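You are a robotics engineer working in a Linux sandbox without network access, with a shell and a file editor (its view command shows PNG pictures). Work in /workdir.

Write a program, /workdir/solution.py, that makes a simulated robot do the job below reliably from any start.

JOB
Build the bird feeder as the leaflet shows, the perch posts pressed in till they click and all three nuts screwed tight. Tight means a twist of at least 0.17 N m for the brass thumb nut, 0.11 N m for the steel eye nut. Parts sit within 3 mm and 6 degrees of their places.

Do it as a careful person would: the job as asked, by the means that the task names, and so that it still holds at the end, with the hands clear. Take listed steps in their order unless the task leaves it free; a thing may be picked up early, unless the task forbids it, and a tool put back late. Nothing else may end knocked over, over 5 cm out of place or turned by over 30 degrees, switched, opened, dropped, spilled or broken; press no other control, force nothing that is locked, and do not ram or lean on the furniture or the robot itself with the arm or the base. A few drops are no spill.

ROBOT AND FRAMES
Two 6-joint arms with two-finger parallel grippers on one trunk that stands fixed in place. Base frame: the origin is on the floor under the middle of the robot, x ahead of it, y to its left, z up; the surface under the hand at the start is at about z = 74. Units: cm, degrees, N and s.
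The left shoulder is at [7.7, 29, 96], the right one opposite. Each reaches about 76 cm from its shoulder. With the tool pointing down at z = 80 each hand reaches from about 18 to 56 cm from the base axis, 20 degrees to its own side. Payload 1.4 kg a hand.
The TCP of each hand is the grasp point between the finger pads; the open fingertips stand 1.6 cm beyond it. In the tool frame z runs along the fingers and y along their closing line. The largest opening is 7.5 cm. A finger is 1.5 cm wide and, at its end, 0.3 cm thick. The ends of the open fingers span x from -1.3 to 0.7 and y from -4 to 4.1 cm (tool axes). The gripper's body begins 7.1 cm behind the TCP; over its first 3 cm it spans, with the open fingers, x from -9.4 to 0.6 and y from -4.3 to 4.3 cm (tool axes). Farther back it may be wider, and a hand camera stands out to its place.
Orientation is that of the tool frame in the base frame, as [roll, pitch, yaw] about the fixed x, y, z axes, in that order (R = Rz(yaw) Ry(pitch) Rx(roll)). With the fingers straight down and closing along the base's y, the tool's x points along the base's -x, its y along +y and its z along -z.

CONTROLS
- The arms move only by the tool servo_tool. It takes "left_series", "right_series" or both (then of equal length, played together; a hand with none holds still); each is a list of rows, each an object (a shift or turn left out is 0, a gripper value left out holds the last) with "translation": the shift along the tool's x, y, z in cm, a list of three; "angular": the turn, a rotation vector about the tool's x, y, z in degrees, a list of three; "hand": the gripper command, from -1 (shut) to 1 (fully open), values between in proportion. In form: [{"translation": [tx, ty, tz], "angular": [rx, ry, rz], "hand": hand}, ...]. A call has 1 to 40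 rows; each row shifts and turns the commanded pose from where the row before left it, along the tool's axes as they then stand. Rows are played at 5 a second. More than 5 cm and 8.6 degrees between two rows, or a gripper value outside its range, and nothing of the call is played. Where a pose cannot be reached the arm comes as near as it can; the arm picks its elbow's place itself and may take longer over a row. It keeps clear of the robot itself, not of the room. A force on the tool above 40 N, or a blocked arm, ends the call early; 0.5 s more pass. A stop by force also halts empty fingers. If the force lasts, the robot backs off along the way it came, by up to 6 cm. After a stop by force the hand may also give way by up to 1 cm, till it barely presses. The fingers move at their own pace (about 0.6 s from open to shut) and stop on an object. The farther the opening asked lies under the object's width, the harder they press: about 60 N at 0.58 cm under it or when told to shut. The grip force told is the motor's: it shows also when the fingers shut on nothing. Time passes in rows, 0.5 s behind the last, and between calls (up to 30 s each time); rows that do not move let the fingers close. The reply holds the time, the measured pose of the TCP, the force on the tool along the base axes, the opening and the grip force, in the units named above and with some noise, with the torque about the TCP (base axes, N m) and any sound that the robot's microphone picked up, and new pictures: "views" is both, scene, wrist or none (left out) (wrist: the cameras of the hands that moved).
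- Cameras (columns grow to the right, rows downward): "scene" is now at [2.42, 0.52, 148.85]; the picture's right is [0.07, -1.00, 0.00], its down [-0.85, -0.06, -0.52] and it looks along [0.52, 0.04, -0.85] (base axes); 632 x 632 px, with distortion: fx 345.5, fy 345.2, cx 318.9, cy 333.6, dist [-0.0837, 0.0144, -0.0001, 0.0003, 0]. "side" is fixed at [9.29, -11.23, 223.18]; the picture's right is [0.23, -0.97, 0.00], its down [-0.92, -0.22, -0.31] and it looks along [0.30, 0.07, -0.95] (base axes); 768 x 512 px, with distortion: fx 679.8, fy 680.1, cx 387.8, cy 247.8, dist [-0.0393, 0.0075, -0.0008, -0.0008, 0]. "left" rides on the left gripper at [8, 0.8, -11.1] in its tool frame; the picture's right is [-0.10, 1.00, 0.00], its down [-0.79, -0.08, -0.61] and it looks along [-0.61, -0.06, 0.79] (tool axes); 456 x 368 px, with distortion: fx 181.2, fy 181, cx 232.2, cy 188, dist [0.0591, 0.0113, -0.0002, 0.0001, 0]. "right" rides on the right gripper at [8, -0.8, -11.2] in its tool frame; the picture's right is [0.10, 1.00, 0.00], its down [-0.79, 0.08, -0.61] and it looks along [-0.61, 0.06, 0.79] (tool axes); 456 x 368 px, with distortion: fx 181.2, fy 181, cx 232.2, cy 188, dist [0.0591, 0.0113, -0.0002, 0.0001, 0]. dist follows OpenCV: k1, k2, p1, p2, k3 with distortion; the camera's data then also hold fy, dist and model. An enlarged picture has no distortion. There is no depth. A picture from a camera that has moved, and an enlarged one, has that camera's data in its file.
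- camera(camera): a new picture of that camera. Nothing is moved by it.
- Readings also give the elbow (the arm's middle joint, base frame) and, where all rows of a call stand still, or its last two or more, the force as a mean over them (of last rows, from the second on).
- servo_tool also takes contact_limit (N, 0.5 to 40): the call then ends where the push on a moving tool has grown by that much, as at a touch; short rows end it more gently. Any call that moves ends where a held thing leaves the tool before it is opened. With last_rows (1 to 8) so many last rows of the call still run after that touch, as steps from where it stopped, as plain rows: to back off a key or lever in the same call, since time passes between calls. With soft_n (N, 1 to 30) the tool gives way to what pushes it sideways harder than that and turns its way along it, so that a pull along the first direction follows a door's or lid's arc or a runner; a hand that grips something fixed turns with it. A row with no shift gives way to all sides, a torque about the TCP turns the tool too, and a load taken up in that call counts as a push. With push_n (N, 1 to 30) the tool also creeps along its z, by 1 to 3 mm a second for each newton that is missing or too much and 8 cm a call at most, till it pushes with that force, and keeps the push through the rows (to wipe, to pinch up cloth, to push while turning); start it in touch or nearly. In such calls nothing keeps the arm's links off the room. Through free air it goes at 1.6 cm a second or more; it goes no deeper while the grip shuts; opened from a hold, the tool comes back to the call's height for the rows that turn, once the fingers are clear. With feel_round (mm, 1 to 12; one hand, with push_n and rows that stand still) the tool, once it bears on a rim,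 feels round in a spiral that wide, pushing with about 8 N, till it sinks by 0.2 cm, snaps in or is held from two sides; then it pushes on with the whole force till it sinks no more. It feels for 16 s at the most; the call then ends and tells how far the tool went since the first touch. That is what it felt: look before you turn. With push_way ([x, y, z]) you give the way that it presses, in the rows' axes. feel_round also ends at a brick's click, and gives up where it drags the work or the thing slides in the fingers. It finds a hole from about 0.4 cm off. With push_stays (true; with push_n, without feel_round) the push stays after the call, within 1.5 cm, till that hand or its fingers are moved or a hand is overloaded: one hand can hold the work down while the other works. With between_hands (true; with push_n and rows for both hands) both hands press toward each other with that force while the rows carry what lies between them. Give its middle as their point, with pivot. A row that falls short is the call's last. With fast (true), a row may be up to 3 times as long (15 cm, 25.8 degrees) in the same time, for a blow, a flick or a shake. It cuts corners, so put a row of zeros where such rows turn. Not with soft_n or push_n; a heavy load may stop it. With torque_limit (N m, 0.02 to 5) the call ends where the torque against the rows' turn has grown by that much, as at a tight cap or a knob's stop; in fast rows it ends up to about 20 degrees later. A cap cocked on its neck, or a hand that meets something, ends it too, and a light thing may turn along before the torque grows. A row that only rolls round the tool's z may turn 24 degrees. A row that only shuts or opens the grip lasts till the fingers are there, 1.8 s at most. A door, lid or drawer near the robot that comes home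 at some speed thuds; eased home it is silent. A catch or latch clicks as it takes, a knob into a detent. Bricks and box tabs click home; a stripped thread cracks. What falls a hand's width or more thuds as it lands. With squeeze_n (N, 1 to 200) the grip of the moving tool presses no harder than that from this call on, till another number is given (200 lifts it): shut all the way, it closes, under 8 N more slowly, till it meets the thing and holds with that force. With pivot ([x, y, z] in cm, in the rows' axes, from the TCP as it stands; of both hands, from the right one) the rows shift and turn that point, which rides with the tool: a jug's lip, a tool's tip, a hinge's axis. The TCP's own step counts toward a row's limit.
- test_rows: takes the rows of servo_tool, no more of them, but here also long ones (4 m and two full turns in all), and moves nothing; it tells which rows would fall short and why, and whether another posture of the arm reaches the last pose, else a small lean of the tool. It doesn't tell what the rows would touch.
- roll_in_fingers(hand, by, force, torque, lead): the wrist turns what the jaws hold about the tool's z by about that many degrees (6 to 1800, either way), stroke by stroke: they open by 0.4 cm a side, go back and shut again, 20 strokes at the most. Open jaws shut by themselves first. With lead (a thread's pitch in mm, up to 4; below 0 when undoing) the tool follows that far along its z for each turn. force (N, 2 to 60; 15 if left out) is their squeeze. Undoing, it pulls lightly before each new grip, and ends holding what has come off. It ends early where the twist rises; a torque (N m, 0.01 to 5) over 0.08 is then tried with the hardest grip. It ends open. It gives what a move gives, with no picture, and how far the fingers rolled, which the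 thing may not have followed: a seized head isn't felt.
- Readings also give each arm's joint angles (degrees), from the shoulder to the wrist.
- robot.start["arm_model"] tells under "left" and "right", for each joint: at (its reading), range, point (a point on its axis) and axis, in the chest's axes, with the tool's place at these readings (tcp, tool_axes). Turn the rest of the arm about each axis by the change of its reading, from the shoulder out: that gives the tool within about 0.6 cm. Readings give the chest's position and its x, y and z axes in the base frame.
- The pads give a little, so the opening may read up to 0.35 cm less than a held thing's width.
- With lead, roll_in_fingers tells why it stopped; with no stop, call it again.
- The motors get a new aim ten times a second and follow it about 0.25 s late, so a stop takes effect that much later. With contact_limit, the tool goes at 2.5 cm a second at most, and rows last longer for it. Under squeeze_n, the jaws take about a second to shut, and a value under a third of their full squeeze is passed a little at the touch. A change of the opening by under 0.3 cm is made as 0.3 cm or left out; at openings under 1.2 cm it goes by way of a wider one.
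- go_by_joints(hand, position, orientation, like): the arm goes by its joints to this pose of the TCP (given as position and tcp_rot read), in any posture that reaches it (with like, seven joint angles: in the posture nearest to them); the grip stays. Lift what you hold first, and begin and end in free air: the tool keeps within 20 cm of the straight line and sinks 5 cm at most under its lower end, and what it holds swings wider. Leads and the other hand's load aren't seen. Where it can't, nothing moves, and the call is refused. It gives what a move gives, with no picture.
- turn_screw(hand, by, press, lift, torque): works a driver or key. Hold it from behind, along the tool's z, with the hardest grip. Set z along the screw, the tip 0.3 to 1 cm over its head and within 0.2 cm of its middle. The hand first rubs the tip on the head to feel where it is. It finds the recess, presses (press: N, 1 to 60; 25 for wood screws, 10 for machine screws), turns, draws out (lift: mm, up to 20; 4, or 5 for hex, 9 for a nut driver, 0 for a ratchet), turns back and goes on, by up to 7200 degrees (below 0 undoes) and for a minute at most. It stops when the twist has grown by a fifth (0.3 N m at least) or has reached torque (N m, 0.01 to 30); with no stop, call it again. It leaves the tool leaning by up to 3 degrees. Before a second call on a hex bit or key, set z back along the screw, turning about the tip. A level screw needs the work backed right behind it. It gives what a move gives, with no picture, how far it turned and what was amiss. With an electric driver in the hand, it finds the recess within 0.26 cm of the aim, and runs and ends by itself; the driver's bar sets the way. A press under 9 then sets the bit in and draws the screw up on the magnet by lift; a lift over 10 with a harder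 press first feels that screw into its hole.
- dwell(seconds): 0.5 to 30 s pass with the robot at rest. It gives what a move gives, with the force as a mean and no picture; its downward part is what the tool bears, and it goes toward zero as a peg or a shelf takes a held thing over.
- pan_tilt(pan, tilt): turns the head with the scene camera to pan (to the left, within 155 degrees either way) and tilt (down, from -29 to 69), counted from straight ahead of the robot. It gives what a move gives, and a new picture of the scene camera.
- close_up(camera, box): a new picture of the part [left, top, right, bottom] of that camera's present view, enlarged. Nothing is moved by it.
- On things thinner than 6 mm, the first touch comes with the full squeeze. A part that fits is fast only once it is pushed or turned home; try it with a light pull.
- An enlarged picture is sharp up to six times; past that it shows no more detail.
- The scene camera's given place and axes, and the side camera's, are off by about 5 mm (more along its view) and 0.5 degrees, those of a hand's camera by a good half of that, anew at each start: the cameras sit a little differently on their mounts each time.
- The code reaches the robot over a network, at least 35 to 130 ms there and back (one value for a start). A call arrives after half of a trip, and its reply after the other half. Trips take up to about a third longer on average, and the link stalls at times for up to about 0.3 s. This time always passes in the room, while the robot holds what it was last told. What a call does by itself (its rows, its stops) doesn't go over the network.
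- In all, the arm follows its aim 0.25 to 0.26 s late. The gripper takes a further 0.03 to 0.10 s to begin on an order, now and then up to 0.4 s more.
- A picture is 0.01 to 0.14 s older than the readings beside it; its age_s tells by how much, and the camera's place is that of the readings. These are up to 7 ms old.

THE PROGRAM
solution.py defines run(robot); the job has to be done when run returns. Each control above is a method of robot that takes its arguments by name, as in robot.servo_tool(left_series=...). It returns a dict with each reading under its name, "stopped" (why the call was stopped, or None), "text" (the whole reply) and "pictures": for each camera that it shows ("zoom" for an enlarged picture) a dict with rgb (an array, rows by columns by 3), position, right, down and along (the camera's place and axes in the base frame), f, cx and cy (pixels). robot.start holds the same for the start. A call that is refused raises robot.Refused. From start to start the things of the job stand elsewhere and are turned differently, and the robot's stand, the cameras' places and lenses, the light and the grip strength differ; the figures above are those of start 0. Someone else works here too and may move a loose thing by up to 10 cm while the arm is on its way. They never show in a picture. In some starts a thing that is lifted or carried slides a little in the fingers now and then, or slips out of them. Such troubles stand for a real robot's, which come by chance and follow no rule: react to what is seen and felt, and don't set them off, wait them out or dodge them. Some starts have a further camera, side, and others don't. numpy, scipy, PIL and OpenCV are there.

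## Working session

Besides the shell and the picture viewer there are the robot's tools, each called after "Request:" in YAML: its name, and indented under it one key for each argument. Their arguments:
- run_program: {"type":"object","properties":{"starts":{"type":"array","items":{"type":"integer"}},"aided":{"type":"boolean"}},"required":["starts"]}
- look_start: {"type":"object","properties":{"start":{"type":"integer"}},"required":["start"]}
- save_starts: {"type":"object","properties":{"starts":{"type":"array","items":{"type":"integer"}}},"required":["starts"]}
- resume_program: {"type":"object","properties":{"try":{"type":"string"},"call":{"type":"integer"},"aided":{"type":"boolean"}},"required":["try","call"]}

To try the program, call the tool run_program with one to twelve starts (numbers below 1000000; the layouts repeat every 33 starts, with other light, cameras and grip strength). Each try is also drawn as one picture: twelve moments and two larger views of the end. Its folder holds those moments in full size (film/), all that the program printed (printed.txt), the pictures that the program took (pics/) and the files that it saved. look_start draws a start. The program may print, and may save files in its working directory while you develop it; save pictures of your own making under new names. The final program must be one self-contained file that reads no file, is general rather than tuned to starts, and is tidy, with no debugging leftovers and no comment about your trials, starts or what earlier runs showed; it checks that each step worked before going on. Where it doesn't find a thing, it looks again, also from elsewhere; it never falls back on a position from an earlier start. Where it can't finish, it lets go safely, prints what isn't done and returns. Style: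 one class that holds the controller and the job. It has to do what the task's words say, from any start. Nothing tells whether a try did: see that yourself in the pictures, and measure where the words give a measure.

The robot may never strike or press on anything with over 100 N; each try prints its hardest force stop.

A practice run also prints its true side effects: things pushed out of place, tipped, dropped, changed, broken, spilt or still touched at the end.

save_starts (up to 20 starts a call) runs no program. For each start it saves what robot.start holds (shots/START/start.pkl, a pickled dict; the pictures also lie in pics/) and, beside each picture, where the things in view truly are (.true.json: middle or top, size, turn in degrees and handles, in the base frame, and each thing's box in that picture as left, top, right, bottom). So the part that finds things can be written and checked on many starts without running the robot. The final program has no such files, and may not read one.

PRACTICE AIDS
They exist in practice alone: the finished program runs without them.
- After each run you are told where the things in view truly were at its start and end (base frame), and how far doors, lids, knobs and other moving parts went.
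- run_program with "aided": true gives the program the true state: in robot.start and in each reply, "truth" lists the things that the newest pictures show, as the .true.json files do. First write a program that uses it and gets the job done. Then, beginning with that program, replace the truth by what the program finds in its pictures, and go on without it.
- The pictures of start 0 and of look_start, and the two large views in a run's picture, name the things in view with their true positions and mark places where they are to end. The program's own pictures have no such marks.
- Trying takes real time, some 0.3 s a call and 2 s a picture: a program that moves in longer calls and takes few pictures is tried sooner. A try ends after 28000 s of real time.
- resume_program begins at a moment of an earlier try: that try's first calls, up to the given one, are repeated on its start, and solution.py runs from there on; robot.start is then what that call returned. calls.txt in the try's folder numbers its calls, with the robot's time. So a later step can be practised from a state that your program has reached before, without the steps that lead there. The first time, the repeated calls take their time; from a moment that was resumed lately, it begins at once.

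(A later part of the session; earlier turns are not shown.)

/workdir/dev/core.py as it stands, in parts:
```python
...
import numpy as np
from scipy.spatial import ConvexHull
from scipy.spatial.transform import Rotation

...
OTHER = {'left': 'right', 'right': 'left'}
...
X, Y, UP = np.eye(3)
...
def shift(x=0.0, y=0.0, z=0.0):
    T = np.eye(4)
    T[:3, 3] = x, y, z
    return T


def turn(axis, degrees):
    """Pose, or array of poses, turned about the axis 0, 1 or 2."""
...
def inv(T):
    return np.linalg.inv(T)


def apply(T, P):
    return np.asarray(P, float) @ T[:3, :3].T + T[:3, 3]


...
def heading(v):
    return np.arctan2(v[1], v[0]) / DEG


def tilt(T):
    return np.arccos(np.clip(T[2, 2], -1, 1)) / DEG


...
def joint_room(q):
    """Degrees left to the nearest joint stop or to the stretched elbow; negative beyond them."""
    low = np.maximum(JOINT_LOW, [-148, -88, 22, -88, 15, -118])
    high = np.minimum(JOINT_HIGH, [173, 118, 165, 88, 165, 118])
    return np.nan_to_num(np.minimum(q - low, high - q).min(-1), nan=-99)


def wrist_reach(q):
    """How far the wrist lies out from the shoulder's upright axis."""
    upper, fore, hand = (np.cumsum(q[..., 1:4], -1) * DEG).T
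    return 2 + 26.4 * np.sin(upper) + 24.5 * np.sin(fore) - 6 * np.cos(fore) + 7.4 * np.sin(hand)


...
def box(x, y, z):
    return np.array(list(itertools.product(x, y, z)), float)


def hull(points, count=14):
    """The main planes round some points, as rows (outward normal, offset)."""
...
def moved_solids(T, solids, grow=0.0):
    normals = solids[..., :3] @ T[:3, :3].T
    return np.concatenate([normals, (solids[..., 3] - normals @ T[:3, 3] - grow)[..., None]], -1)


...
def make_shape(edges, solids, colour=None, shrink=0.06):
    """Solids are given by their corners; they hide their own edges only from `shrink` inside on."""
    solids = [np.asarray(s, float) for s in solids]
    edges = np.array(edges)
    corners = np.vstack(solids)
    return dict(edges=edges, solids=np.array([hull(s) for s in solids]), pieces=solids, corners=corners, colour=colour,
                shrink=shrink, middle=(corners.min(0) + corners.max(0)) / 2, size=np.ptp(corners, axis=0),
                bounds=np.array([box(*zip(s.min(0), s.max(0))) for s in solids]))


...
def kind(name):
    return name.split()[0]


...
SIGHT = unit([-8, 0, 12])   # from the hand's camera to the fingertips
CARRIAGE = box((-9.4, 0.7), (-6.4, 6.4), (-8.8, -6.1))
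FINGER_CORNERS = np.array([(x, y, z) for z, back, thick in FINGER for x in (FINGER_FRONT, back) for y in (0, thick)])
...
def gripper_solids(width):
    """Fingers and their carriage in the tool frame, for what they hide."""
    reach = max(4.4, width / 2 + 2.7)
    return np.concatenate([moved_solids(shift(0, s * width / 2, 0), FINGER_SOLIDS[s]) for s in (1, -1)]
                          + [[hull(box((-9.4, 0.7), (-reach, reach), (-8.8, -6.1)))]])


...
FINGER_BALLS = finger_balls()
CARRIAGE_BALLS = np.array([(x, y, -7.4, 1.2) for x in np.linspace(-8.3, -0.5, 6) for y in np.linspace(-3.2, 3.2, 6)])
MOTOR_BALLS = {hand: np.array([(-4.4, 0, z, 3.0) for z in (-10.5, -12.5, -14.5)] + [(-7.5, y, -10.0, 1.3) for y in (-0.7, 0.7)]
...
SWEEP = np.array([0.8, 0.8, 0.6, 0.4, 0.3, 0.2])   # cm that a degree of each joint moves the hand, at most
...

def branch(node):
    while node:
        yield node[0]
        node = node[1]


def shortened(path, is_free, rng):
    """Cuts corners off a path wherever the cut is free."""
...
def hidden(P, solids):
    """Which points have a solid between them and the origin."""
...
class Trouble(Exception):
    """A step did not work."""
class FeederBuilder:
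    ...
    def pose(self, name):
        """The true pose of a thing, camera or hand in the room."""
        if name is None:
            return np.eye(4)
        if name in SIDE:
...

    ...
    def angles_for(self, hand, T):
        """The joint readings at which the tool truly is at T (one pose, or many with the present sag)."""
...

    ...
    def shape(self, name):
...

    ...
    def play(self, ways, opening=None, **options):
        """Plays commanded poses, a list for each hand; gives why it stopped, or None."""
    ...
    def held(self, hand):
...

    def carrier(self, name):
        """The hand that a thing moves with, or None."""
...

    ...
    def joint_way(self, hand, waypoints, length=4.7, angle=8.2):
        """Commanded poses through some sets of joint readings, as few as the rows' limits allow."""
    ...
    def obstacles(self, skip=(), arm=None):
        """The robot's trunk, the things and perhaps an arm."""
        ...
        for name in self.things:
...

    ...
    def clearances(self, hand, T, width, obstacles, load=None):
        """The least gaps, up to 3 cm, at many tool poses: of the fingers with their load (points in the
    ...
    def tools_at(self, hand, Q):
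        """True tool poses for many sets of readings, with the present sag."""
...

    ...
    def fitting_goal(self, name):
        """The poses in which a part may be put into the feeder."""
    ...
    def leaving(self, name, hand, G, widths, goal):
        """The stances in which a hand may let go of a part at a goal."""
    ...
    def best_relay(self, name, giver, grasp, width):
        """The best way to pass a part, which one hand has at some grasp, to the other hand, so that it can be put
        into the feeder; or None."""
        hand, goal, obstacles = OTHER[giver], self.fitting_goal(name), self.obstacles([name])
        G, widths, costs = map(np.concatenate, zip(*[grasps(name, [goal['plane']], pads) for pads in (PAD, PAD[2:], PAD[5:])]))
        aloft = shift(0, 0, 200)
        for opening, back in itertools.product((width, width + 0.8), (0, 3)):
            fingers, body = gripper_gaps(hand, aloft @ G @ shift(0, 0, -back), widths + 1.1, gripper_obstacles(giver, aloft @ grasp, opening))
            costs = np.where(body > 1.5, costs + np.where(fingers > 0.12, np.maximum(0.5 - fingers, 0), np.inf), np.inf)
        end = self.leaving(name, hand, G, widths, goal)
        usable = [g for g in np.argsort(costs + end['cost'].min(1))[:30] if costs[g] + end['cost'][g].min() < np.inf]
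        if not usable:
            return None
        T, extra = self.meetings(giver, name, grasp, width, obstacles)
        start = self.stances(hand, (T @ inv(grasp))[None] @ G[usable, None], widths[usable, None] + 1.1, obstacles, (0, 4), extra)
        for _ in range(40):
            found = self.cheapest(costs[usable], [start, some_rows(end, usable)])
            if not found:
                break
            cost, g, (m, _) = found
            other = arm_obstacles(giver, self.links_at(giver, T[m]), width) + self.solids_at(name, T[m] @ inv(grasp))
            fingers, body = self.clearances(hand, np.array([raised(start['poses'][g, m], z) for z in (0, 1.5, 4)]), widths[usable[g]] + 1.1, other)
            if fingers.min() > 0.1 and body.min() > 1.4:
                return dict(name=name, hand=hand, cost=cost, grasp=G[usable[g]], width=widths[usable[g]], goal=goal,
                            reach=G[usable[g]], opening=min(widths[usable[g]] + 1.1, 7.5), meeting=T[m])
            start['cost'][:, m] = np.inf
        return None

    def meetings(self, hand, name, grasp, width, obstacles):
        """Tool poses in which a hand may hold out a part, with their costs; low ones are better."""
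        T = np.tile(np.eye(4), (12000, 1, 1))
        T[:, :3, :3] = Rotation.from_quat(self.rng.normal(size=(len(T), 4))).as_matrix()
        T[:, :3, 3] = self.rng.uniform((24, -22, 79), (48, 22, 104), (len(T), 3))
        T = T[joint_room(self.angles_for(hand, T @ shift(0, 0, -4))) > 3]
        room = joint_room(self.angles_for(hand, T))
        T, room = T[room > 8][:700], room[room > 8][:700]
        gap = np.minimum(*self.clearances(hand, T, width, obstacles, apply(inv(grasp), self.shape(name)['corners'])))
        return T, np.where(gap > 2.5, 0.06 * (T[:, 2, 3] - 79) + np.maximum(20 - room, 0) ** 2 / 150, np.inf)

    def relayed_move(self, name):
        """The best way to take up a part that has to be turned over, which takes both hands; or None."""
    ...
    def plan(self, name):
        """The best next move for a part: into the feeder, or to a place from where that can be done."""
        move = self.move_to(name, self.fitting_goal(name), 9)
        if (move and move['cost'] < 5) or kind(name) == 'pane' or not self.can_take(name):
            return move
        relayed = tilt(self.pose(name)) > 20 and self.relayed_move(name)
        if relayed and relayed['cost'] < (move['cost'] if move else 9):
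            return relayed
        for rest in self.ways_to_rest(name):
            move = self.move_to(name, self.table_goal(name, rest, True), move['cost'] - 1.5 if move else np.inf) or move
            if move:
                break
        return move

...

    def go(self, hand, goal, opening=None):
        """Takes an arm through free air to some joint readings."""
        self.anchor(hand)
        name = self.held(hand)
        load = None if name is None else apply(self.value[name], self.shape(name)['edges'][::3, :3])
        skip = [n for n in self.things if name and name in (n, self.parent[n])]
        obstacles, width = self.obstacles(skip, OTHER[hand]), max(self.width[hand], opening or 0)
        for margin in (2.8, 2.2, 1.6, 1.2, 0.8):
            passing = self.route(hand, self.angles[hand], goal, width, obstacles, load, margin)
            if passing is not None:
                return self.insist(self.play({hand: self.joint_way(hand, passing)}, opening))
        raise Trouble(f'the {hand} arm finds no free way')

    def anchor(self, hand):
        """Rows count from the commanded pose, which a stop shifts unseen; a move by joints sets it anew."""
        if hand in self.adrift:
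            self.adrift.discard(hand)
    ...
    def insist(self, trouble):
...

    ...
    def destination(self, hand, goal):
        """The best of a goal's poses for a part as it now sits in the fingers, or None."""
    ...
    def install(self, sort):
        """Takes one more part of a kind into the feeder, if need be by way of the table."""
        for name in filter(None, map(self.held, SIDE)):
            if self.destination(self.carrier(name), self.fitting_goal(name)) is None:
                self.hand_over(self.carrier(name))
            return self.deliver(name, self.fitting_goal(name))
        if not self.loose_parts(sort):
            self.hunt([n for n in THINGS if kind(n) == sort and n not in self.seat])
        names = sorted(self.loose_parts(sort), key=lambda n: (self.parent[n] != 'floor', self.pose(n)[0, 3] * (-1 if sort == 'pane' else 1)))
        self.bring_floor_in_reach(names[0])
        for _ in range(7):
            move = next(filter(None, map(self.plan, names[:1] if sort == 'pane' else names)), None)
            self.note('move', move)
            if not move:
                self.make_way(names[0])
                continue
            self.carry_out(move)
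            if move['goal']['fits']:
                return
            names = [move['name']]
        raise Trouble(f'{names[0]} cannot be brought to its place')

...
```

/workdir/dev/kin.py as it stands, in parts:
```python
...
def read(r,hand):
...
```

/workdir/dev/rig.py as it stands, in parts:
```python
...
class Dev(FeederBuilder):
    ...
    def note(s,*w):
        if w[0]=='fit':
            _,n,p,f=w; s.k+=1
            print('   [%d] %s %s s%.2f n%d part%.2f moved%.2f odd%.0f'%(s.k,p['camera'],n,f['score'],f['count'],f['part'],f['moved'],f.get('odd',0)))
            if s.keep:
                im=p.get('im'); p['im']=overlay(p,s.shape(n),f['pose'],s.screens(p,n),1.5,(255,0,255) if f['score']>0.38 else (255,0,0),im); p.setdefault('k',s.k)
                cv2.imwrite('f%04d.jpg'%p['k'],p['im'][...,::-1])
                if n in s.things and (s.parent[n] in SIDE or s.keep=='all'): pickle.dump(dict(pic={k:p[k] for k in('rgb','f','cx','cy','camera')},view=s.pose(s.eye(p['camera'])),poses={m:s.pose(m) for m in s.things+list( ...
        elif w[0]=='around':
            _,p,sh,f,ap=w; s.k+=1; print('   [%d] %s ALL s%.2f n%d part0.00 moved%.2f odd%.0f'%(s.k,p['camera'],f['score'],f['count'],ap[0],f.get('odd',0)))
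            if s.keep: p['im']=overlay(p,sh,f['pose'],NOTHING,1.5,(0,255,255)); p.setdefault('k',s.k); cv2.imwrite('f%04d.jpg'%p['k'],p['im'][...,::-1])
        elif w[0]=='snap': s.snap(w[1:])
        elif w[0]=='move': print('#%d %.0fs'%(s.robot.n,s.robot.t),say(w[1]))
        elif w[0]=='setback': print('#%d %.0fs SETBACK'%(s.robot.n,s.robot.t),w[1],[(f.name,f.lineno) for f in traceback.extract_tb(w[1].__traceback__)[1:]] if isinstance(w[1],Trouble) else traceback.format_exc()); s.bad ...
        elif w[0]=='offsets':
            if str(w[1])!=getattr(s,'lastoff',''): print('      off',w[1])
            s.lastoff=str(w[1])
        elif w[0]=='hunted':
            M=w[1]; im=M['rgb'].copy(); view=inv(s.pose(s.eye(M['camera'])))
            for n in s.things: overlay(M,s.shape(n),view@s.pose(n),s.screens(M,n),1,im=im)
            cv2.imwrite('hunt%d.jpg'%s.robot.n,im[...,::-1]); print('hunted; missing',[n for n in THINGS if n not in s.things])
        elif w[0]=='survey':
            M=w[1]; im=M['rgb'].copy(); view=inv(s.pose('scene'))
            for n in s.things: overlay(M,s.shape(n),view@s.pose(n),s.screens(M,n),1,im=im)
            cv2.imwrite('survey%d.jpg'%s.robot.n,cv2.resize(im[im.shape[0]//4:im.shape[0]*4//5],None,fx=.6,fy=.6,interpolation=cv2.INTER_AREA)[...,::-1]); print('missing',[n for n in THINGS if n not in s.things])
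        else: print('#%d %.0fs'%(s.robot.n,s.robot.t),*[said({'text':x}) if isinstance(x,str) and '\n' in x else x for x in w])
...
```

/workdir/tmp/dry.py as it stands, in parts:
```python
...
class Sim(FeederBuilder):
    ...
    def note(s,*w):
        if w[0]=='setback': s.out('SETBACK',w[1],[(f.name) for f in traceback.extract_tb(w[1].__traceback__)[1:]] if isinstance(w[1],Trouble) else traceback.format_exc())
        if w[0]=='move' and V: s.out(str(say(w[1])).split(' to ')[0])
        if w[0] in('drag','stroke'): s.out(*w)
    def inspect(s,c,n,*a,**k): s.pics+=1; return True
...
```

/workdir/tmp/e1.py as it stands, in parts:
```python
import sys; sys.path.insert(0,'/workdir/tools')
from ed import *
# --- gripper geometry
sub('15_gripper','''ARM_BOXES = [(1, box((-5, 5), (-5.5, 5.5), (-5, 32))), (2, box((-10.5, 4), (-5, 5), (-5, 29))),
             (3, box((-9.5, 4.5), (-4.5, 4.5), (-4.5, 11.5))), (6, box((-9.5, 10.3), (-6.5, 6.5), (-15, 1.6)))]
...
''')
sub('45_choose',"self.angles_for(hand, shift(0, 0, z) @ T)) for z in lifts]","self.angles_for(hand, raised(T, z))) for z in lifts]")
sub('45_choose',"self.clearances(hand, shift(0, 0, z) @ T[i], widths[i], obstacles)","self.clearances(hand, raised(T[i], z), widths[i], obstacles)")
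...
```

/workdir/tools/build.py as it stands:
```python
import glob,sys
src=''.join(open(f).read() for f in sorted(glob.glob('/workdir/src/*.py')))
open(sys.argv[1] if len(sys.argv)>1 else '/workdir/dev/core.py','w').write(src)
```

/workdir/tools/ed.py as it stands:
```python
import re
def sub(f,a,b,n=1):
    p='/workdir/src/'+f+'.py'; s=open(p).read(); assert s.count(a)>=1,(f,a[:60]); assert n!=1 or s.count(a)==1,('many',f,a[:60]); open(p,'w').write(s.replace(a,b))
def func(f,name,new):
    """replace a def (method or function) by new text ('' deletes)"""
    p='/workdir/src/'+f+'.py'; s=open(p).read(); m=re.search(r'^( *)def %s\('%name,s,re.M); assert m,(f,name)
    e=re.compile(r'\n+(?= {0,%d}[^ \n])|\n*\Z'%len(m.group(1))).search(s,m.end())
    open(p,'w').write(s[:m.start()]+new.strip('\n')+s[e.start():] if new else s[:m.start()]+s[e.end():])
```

View /workdir/runs/030_start2/film.png

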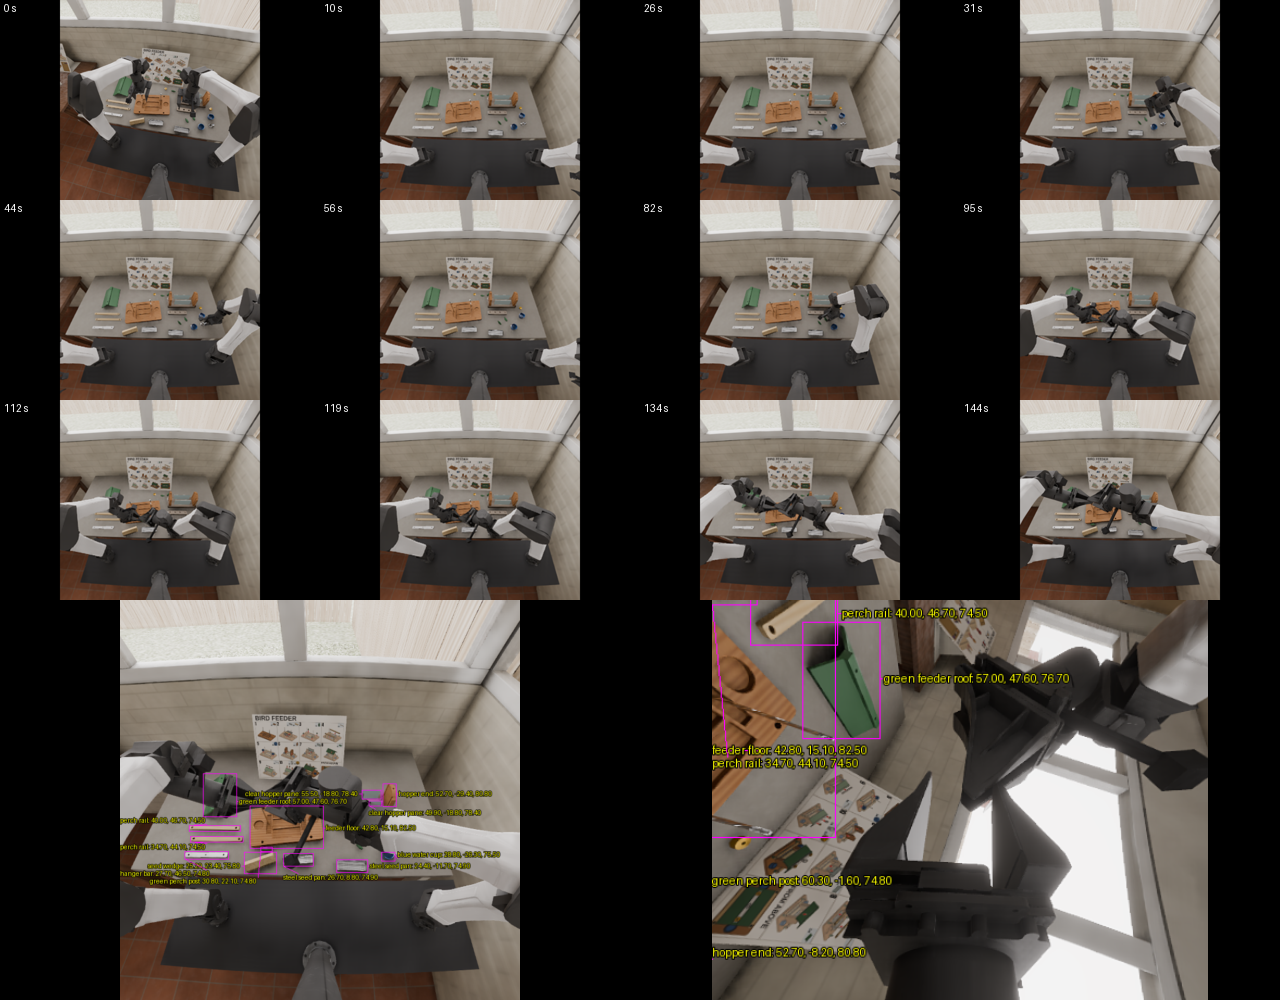

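```bash
cd /workdir
cat > tmp/e2.py <<'EOF'
import sys; sys.path.insert(0,'/workdir/tools')
from ed import *
sub('15_gripper',"CARRIAGE_BALLS = np.array([(x, y, -7.4, 1.2) for x in np.linspace(-8.3, -0.5, 6) for y in np.linspace(-3.2, 3.2, 6)])",
"""CARRIAGE_BALLS = np.array([(x, y, z, r) for x, z, r in [(x, -7.4, 1.2) for x in np.linspace(-8.3, -0.5, 6)] + [(-8.9, -5.7, 0.65)]
                           for y in np.linspace(-3.2, 3.2, 6)])""")
sub('15_gripper',"CARRIAGE = box((-9.4, 0.7), (-6.4, 6.4), (-8.8, -6.1))","CARRIAGE = box((-9.4, 0.7), (-6.4, 6.4), (-8.8, -5.6))")
sub('15_gripper',"+ [[hull(box((-9.4, 0.7), (-reach, reach), (-8.8, -6.1)))]])","+ [[hull(np.vstack([box((-9.4, 0.7), (-reach, reach), (-8.8, -6.1)), box((-9.4,), (-reach, reach), (-5.1,))]))]])")
sub('10_shapes',"    corners = np.vstack(solids)\n","    corners = np.vstack(solids)\n    within = [np.random.default_rng(0).dirichlet(np.full(len(s), 0.3), 4 * int(np.ptp(s, axis=0).sum() / 2)) @ s for s in solids]\n")
sub('10_shapes',"                bounds=np.array([box(*zip(s.min(0), s.max(0))) for s in solids]))","                bounds=np.array([box(*zip(s.min(0), s.max(0))) for s in solids]), points=np.vstack([edges[::3, :3]] + within))")
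func('40_plan','route','''
    def leeway(self, hand, Q, ends, width, obstacles, load, margin):
        """For many sets of readings on a way between two ends: the gaps, and by how much they exceed what is
        needed.  That is some margin, but less near an end that is tight itself."""
        Q = np.vstack([ends, Q])
        T, room, out = self.tools_at(hand, Q), joint_room(Q), wrist_reach(Q)
        fine = (room > min(2, room[:2].min() - 0.1)) & (out > min(12, out[:2].min() - 0.1))
        gap = np.full(len(Q), -9.0)
        gap[fine] = np.minimum(*self.clearances(hand, T[fine], width, obstacles, load))
        away = np.linalg.norm(T[:, None, :3, 3] - T[:2, :3, 3], axis=2)
        return gap[2:], (gap - np.minimum(margin, (gap[:2] - 0.15 + 0.15 * away).min(1)))[2:]

    def route(self, hand, start, goal, width, obstacles, load=None, margin=1.5):
        """Joint readings to pass on a free way between two postures, or None."""
        def free_part(a, b):
            """How far along the way from a to b it is free."""
            Q = np.linspace(a, b, 2 + int(np.abs((b - a) * SWEEP).sum() / 1.5))
            blocked = np.flatnonzero(self.leeway(hand, Q, [start, goal], width, obstacles, load, margin)[1] < 0)
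            return 1.0 if not len(blocked) else max(0, blocked[0] - 2) / (len(Q) - 1)

        if free_part(start, goal) == 1:
            return [goal]
        trees = [[(start, None)], [(goal, None)]]
        for k in range(300):
            aim = start + (goal - start) * self.rng.random() + self.rng.normal(0, 8 + k / 4, 6) * [1, 1, 1, 1, 0.7, 1]
            aim += [0, -12, -4, 8, 0, 0]
            tips = []
            for tree in trees[::1 if k % 2 else -1]:
                near = min(tree, key=lambda node: np.abs((node[0] - aim) * SWEEP).sum())
                part = free_part(near[0], aim)
                if part == 0:
                    break
                aim = near[0] + part * (aim - near[0])
                tree.append((aim, near))
                tips.append(tree[-1])
            if len(tips) == 2 and part == 1:
                first, second = (list(branch(tip)) for tip in tips[::1 if k % 2 else -1])
                return shortened(first[::-1] + second[1:], lambda a, b: free_part(a, b) == 1, self.rng)[1:]
        return None

    def low_route(self, hand, start, goal, width, obstacles, load):
        """Like route, but it keeps a load low and away from the table's rim, where a fall does least harm."""
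        first, last = self.tools_at(hand, np.array([start, goal]))[:, :3, 3]
        count = 3 + int(max(np.linalg.norm((last - first)[:2]) / 2, np.abs(goal - start).max() / 9))
        climb = int(round((last - first)[2] / 2))
        across, levels = range(-7, 8), range(min(climb, 0), max(climb, 0) + 8)
        T = np.tile(self.tools_at(hand, np.linspace(start, goal, count))[:, None], (1, len(across) * len(levels), 1, 1))
        offsets = box((0,), across, levels) @ turn(2, heading(last - first))[:3, :3].T
        T[..., :3, 3] = np.linspace(first, last - 2 * climb * UP, count)[:, None] + 2 * offsets
        T, grid = T.reshape(-1, 4, 4), (count, len(across), len(levels))
        Q = np.nan_to_num(self.angles_for(hand, T @ self.value[hand + ' local']))
        ends = [np.ravel_multi_index((i, 7, levels.index(k)), grid) for i, k in ((0, 0), (count - 1, climb))]
        Q[ends] = start, goal
        gap, spare = self.leeway(hand, Q, [start, goal], width, obstacles, load, 1.8)
        risk = 0.25 * (T[:, 2, 3] - min(first[2], last[2])) + 0.2 * np.maximum(31 - T[:, 0, 3], 0) + 0.2 * np.maximum(np.abs(T[:, 1, 3]) - 44, 0)
        cost = np.where(spare >= 0, 1 + risk + 3 * (3 - gap) ** 2, np.inf)
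        for _ in range(6):
            path = cheapest_path(cost.reshape(grid), *ends)
            if path is None:
                break
            between = np.linspace(Q[path[:-1]], Q[path[1:]], 3, endpoint=False, axis=1)
            spare = self.leeway(hand, between.reshape(-1, 6), [start, goal], width, obstacles, load, 1.6)[1].reshape(-1, 3).min(1)
            if spare.min() > -0.15:
                return list(Q[path[1:]])
            cost[[k for k in path[1:][spare <= -0.15] if k not in ends]] = np.inf
        return None
''')
sub('15_gripper','''def branch(node):''','''def cheapest_path(cost, first, last):
    """The cheapest way between two cells of a grid, as flat indices, or None."""
    cells = np.argwhere(cost < np.inf)
    flat = np.ravel_multi_index(cells.T, cost.shape)
    i, j = KDTree(cells).query_pairs(1.8, output_type='ndarray').T
    weights = np.linalg.norm(cells[i] - cells[j], axis=1) * (cost.flat[flat[i]] + cost.flat[flat[j]])
    total, before = dijkstra(csr_matrix((weights, (flat[i], flat[j])), (cost.size,) * 2), False, last, True)
    path = [first]
    while total[first] < np.inf and path[-1] != last:
        path.append(before[path[-1]])
    return np.array(path) if path[-1] == last else None


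def branch(node):''')
sub('00_head',"from scipy.spatial import ConvexHull\n","from scipy.sparse import csr_matrix\nfrom scipy.sparse.csgraph import dijkstra\nfrom scipy.spatial import ConvexHull, KDTree\n")
func('50_move','go','''
    def go(self, hand, goal, opening=None):
        """Takes an arm through free air to some joint readings; with a load it goes low and slowly."""
        self.anchor(hand)
        name = self.held(hand)
        load = None if name is None else apply(self.value[name], self.shape(name)['points'])
        skip = [n for n in self.things if name and name in (n, self.parent[n])]
        trip = hand, self.angles[hand], goal, max(self.width[hand], opening or 0), self.obstacles(skip, OTHER[hand]), load
        passing = name and self.low_route(*trip)
        self.note('route', name, passing)
        for margin in (2.8, 2.2, 1.6, 1.2, 0.8):
            passing = passing or self.route(*trip, margin)
        if not passing:
            raise Trouble(f'the {hand} arm finds no free way')
        self.insist(self.play({hand: self.joint_way(hand, passing, 2.6 if name else 4.7)}, opening))
''')
sub('45_choose',"costs = np.where(body > 1.5, costs + np.where(fingers > 0.12, np.maximum(0.5 - fingers, 0), np.inf), np.inf)",
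 "costs = np.where((body > 1.5) & (fingers > 0.3), costs + 2 * np.maximum(0.6 - fingers, 0), np.inf)")
sub('45_choose',"        end = self.leaving(name, hand, G, widths, goal)\n        usable = [g for","""        for g in np.flatnonzero(costs < np.inf):
            view = inv(G[g] @ shift(0, 0, -1) @ self.value[hand + ' eye'])
            unseen = hidden(apply(view, self.shape(name)['points']), moved_solids(view @ grasp, gripper_solids(width))).mean()
            costs[g] += 3 * unseen if unseen < 0.5 else np.inf
        end = self.leaving(name, hand, G, widths, goal)
        usable = [g for""")
sub('45_choose',"if fingers.min() > 0.1 and body.min() > 1.4:","if fingers.min() > 0.25 and body.min() > 1.4:")
sub('45_choose',"self.rng.uniform((24, -22, 79), (48, 22, 104), (len(T), 3))","self.rng.triangular((24, -25, 78), (32, 0, 78), (50, 25, 104), (len(T), 3))")
sub('45_choose',"0.06 * (T[:, 2, 3] - 79) + np.maximum(20 - room, 0) ** 2 / 150","0.2 * (T[:, 2, 3] - 78) + 0.12 * np.maximum(31 - T[:, 0, 3], 0) + np.maximum(20 - room, 0) ** 2 / 150")
sub('45_choose',"room > 8][:700], room[room > 8][:700]","room > 8][:1000], room[room > 8][:1000]")
sub('45_choose',"relayed = tilt(self.pose(name)) > 20 and self.relayed_move(name)","relayed = tilt(self.pose(name)) > 20 and kind(name) != 'post' and self.relayed_move(name)")
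sub('70_job',"if self.destination(self.carrier(name), self.fitting_goal(name)) is None:","if self.destination(self.carrier(name), self.fitting_goal(name)) is None and tilt(self.pose(name)) > 45 and sort != 'post':")
EOF
python3 tmp/e2.py; python3 tools/build.py
python3 - <<'EOF'
s=open('/workdir/dev/rig.py').read()
s=s.replace("        elif w[0]=='snap':","        elif w[0]=='route':\n            if w[1]: print('#%d %.0fs carry'%(s.robot.n,s.robot.t),w[1],'RRT' if not w[2] else 'zmax %.0f'%s.tools_at(s.carrier(w[1]),np.array(w[2]))[:,2,3].max())\n        elif w[0]=='snap':")
open('/workdir/dev/rig.py','w').write(s)
s=open('/workdir/tmp/dry.py').read()
s=s.replace("        if w[0] in('drag','stroke'): s.out(*w)","        if w[0] in('drag','relay'): s.out(*w[:3 if w[0]=='relay' else 9])\n        if w[0]=='route' and w[1] and (V or not w[2]):\n            if not w[2]: s.out('carry',w[1],'RRT')\n            else: P=s.tools_at(s.carrier(w[1]),np.array(w[2]))[:,:3,3]; s.out('   carry',w[1],'n',len(P),'z %.0f %.0f %.0f'%(P[0,2],P[:,2].max(),P[-1,2]),'xmin %.0f'%P[:,0].min())")
open('/workdir/tmp/dry.py','w').write(s)
EOF
python3 tmp/dry.py v 0 2>&1 | tail -70; grep -n "holder" runs/029_start10/out.txt | head; grep -n "rail" runs/029_start10/out.txt | head -5
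```

```text
START 0 [53. 11.]
     0s sim    0 MOVE wedge left fit cost 1.5 w3.9 tilt 4 slant 0
     0s sim   11    carry wedge n 10 z 83 83 83 xmin 38
     1s sim   22 MOVE pan 1 left fit cost 1.5 w4.0 tilt 1 slant 0
     1s sim   29    carry pan 1 n 11 z 81 83 83 xmin 35
     1s sim   41 MOVE pan 2 left fit cost 4.4 w0.1 tilt 19 slant 0
     1s sim   49    carry pan 2 n 21 z 81 85 83 xmin 34
     4s sim   71    carry bar n 26 z 80 82 80 xmin 31
     4s sim   82 drag floor [-13.  -1.   0.] ('pan 1', 'left', np.float64(3.6146095823312474))
     5s sim   97 MOVE post 1 right fit cost 0.4 w1.6 tilt 1 slant 0
     5s sim  113    carry post 1 n 8 z 81 83 82 xmin 32
     8s sim  142 MOVE post 4 left table cost 8.1 w4.0 tilt 50 slant 8
     8s sim  151    carry post 4 n 18 z 80 80 80 xmin 49
     8s sim  161 MOVE post 4 left fit cost 2.2 w1.6 tilt 40 slant 0
     8s sim  169    carry post 4 n 11 z 80 83 83 xmin 32
    10s sim  193 MOVE post 2 right table cost 5.0 w1.6 tilt 40 slant 0
    11s sim  208    carry post 2 n 22 z 80 82 80 xmin 29
    11s sim  219 MOVE post 2 left fit cost 2.2 w1.6 tilt 40 slant 0
    12s sim  234    carry post 2 n 26 z 80 82 82 xmin 32
    12s sim  259 None
    14s sim  259 drag rack [-1.5 -3.   0. ] ('pane 2', 'right', np.float64(0.6870515699681974))
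    17s sim  281 MOVE post 3 right table cost 12.6 w1.6 tilt 30 slant 17
    17s sim  289    carry post 3 n 21 z 82 88 80 xmin 29
    19s sim  299 MOVE post 3 right fit cost 6.6 w1.6 tilt 55 slant 0
    19s sim  306    carry post 3 n 16 z 80 83 83 xmin 31
    20s sim  339 MOVE rail 1 left fit cost 1.5 w1.8 tilt 1 slant 0
    20s sim  349    carry rail 1 n 17 z 82 85 85 xmin 39
    20s sim  364 MOVE rail 2 left fit cost 1.5 w1.8 tilt 1 slant 0
    21s sim  375    carry rail 2 n 17 z 80 85 85 xmin 32
    21s sim  391 MOVE cup 1 right fit cost 0.2 w4.8 tilt 1 slant 0
    22s sim  406    carry cup 1 n 20 z 81 83 82 xmin 38
    22s sim  419 MOVE cup 2 right fit cost 2.9 w4.8 tilt 35 slant 0
    22s sim  427    carry cup 2 n 28 z 83 85 83 xmin 41
    25s sim  441 MOVE end 1 right table cost 1.7 w1.8 tilt 10 slant 0
    25s sim  448    carry end 1 n 16 z 91 93 88 xmin 27
    25s sim  457 MOVE end 1 left fit cost 1.3 w1.8 tilt 19 slant 0
    25s sim  474    carry end 1 n 11 z 90 104 104 xmin 27
    26s sim  499 MOVE end 2 right table cost 0.8 w1.8 tilt 15 slant 0
    27s sim  514    carry end 2 n 25 z 90 92 90 xmin 26
    27s sim  525 MOVE end 2 left fit cost 0.5 w1.8 tilt 14 slant 0
    28s sim  542    carry end 2 n 11 z 90 105 105 xmin 26
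    28s sim  567 MOVE pane 1 right fit cost 2.8 w0.3 tilt 15 slant 6
    29s sim  583    carry pane 1 n 22 z 88 97 97 xmin 37
    29s sim  603 MOVE pane 2 right fit cost 2.3 w0.3 tilt 30 slant 0
    29s sim  611    carry pane 2 n 20 z 88 96 96 xmin 44
    29s sim  630 MOVE roof left fit cost 4.7 w2.4 tilt 40 slant 0
    31s sim  648    carry roof n 22 z 84 98 97 xmin 40
    31s sim  665 MOVE bar left fit cost 2.4 w2.0 tilt 15 slant 0
    31s sim  673    carry bar n 14 z 82 97 97 xmin 29
    32s sim  688 MOVE thumb 2 left fit cost 1.6 w2.5 tilt 1 slant 0
    32s sim  697    carry thumb 2 n 20 z 80 97 97 xmin 27
    33s sim  798 MOVE thumb 1 right fit cost 3.9 w2.5 tilt 20 slant 0
    34s sim  812    carry thumb 1 n 24 z 80 96 96 xmin 33
    35s sim  942 MOVE eye right RELAY cost 1.7 w2.0 slant 0 grasp [-0.   -0.98  0.17  0.    0.81  0.51]
    36s sim  954 relay 3.4 0.66
    36s sim  954    carry eye n 10 z 80 84 84 xmin 37
    38s sim  975    carry eye n 25 z 87 97 97 xmin 27
The bird feeder is built.
    39s sim 1094 calls 563 pics 518
9:#18 5s confirm holder [0.37 0.4 ] needs 0.38 colour 0.52 part 1.00
273:   [141] scene holder s0.44 n261 part1.00 moved0.07 odd2
387:   [207] scene holder s0.43 n261 part1.00 moved0.07 odd1
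650:   [370] scene holder s0.43 n261 part1.00 moved0.06 odd1
682:   [395] scene holder s0.43 n261 part1.00 moved0.06 odd1
714:   [420] scene holder s0.43 n261 part1.00 moved0.06 odd1
746:   [445] scene holder s0.43 n261 part1.00 moved0.05 odd1
835:   [503] scene holder s0.44 n261 part1.00 moved0.06 odd1
864:   [525] scene holder s0.44 n261 part1.00 moved0.05 odd1
893:   [547] scene holder s0.44 n261 part1.00 moved0.05 odd1
10:#19 5s confirm rail 1 [0.79 0.79] needs 0.46 colour 0.32 part 0.81
11:#20 5s confirm rail 2 [0.21 0.21 0.22 0.22] needs 0.47 colour 0.32 part 1.00
12:#21 5s confirm rail 2 [0.27 0.27 0.27 0.11] needs 0.47 colour 0.17 part 1.00
13:#22 5s confirm rail 2 [0.12 0.08 0.16 0.08] needs 0.47 colour 0.34 part 1.00
27:missing ['rail 2']
```

```bash
cd /workdir && wc -l src/*.py && ls runs | tail -20
```

```text
   192 src/00_head.py
   275 src/10_shapes.py
   161 src/15_gripper.py
   163 src/20_fit.py
   103 src/25_find.py
   104 src/27_grips.py
   326 src/30_class.py
   237 src/35_search.py
    90 src/37_watch.py
   101 src/40_plan.py
   269 src/45_choose.py
   225 src/50_move.py
   304 src/55_fit_in.py
   153 src/60_room.py
   144 src/70_job.py
  2847 total
023_start18
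024_start18
025_start18
026_start0
026_start1
026_start10
026_start6
027_start10
028_start10
028_start11
028_start2
028_start8
029_start10
029_start11
029_start6
029_start8
030_start10
030_start11
030_start2
030_start8
```

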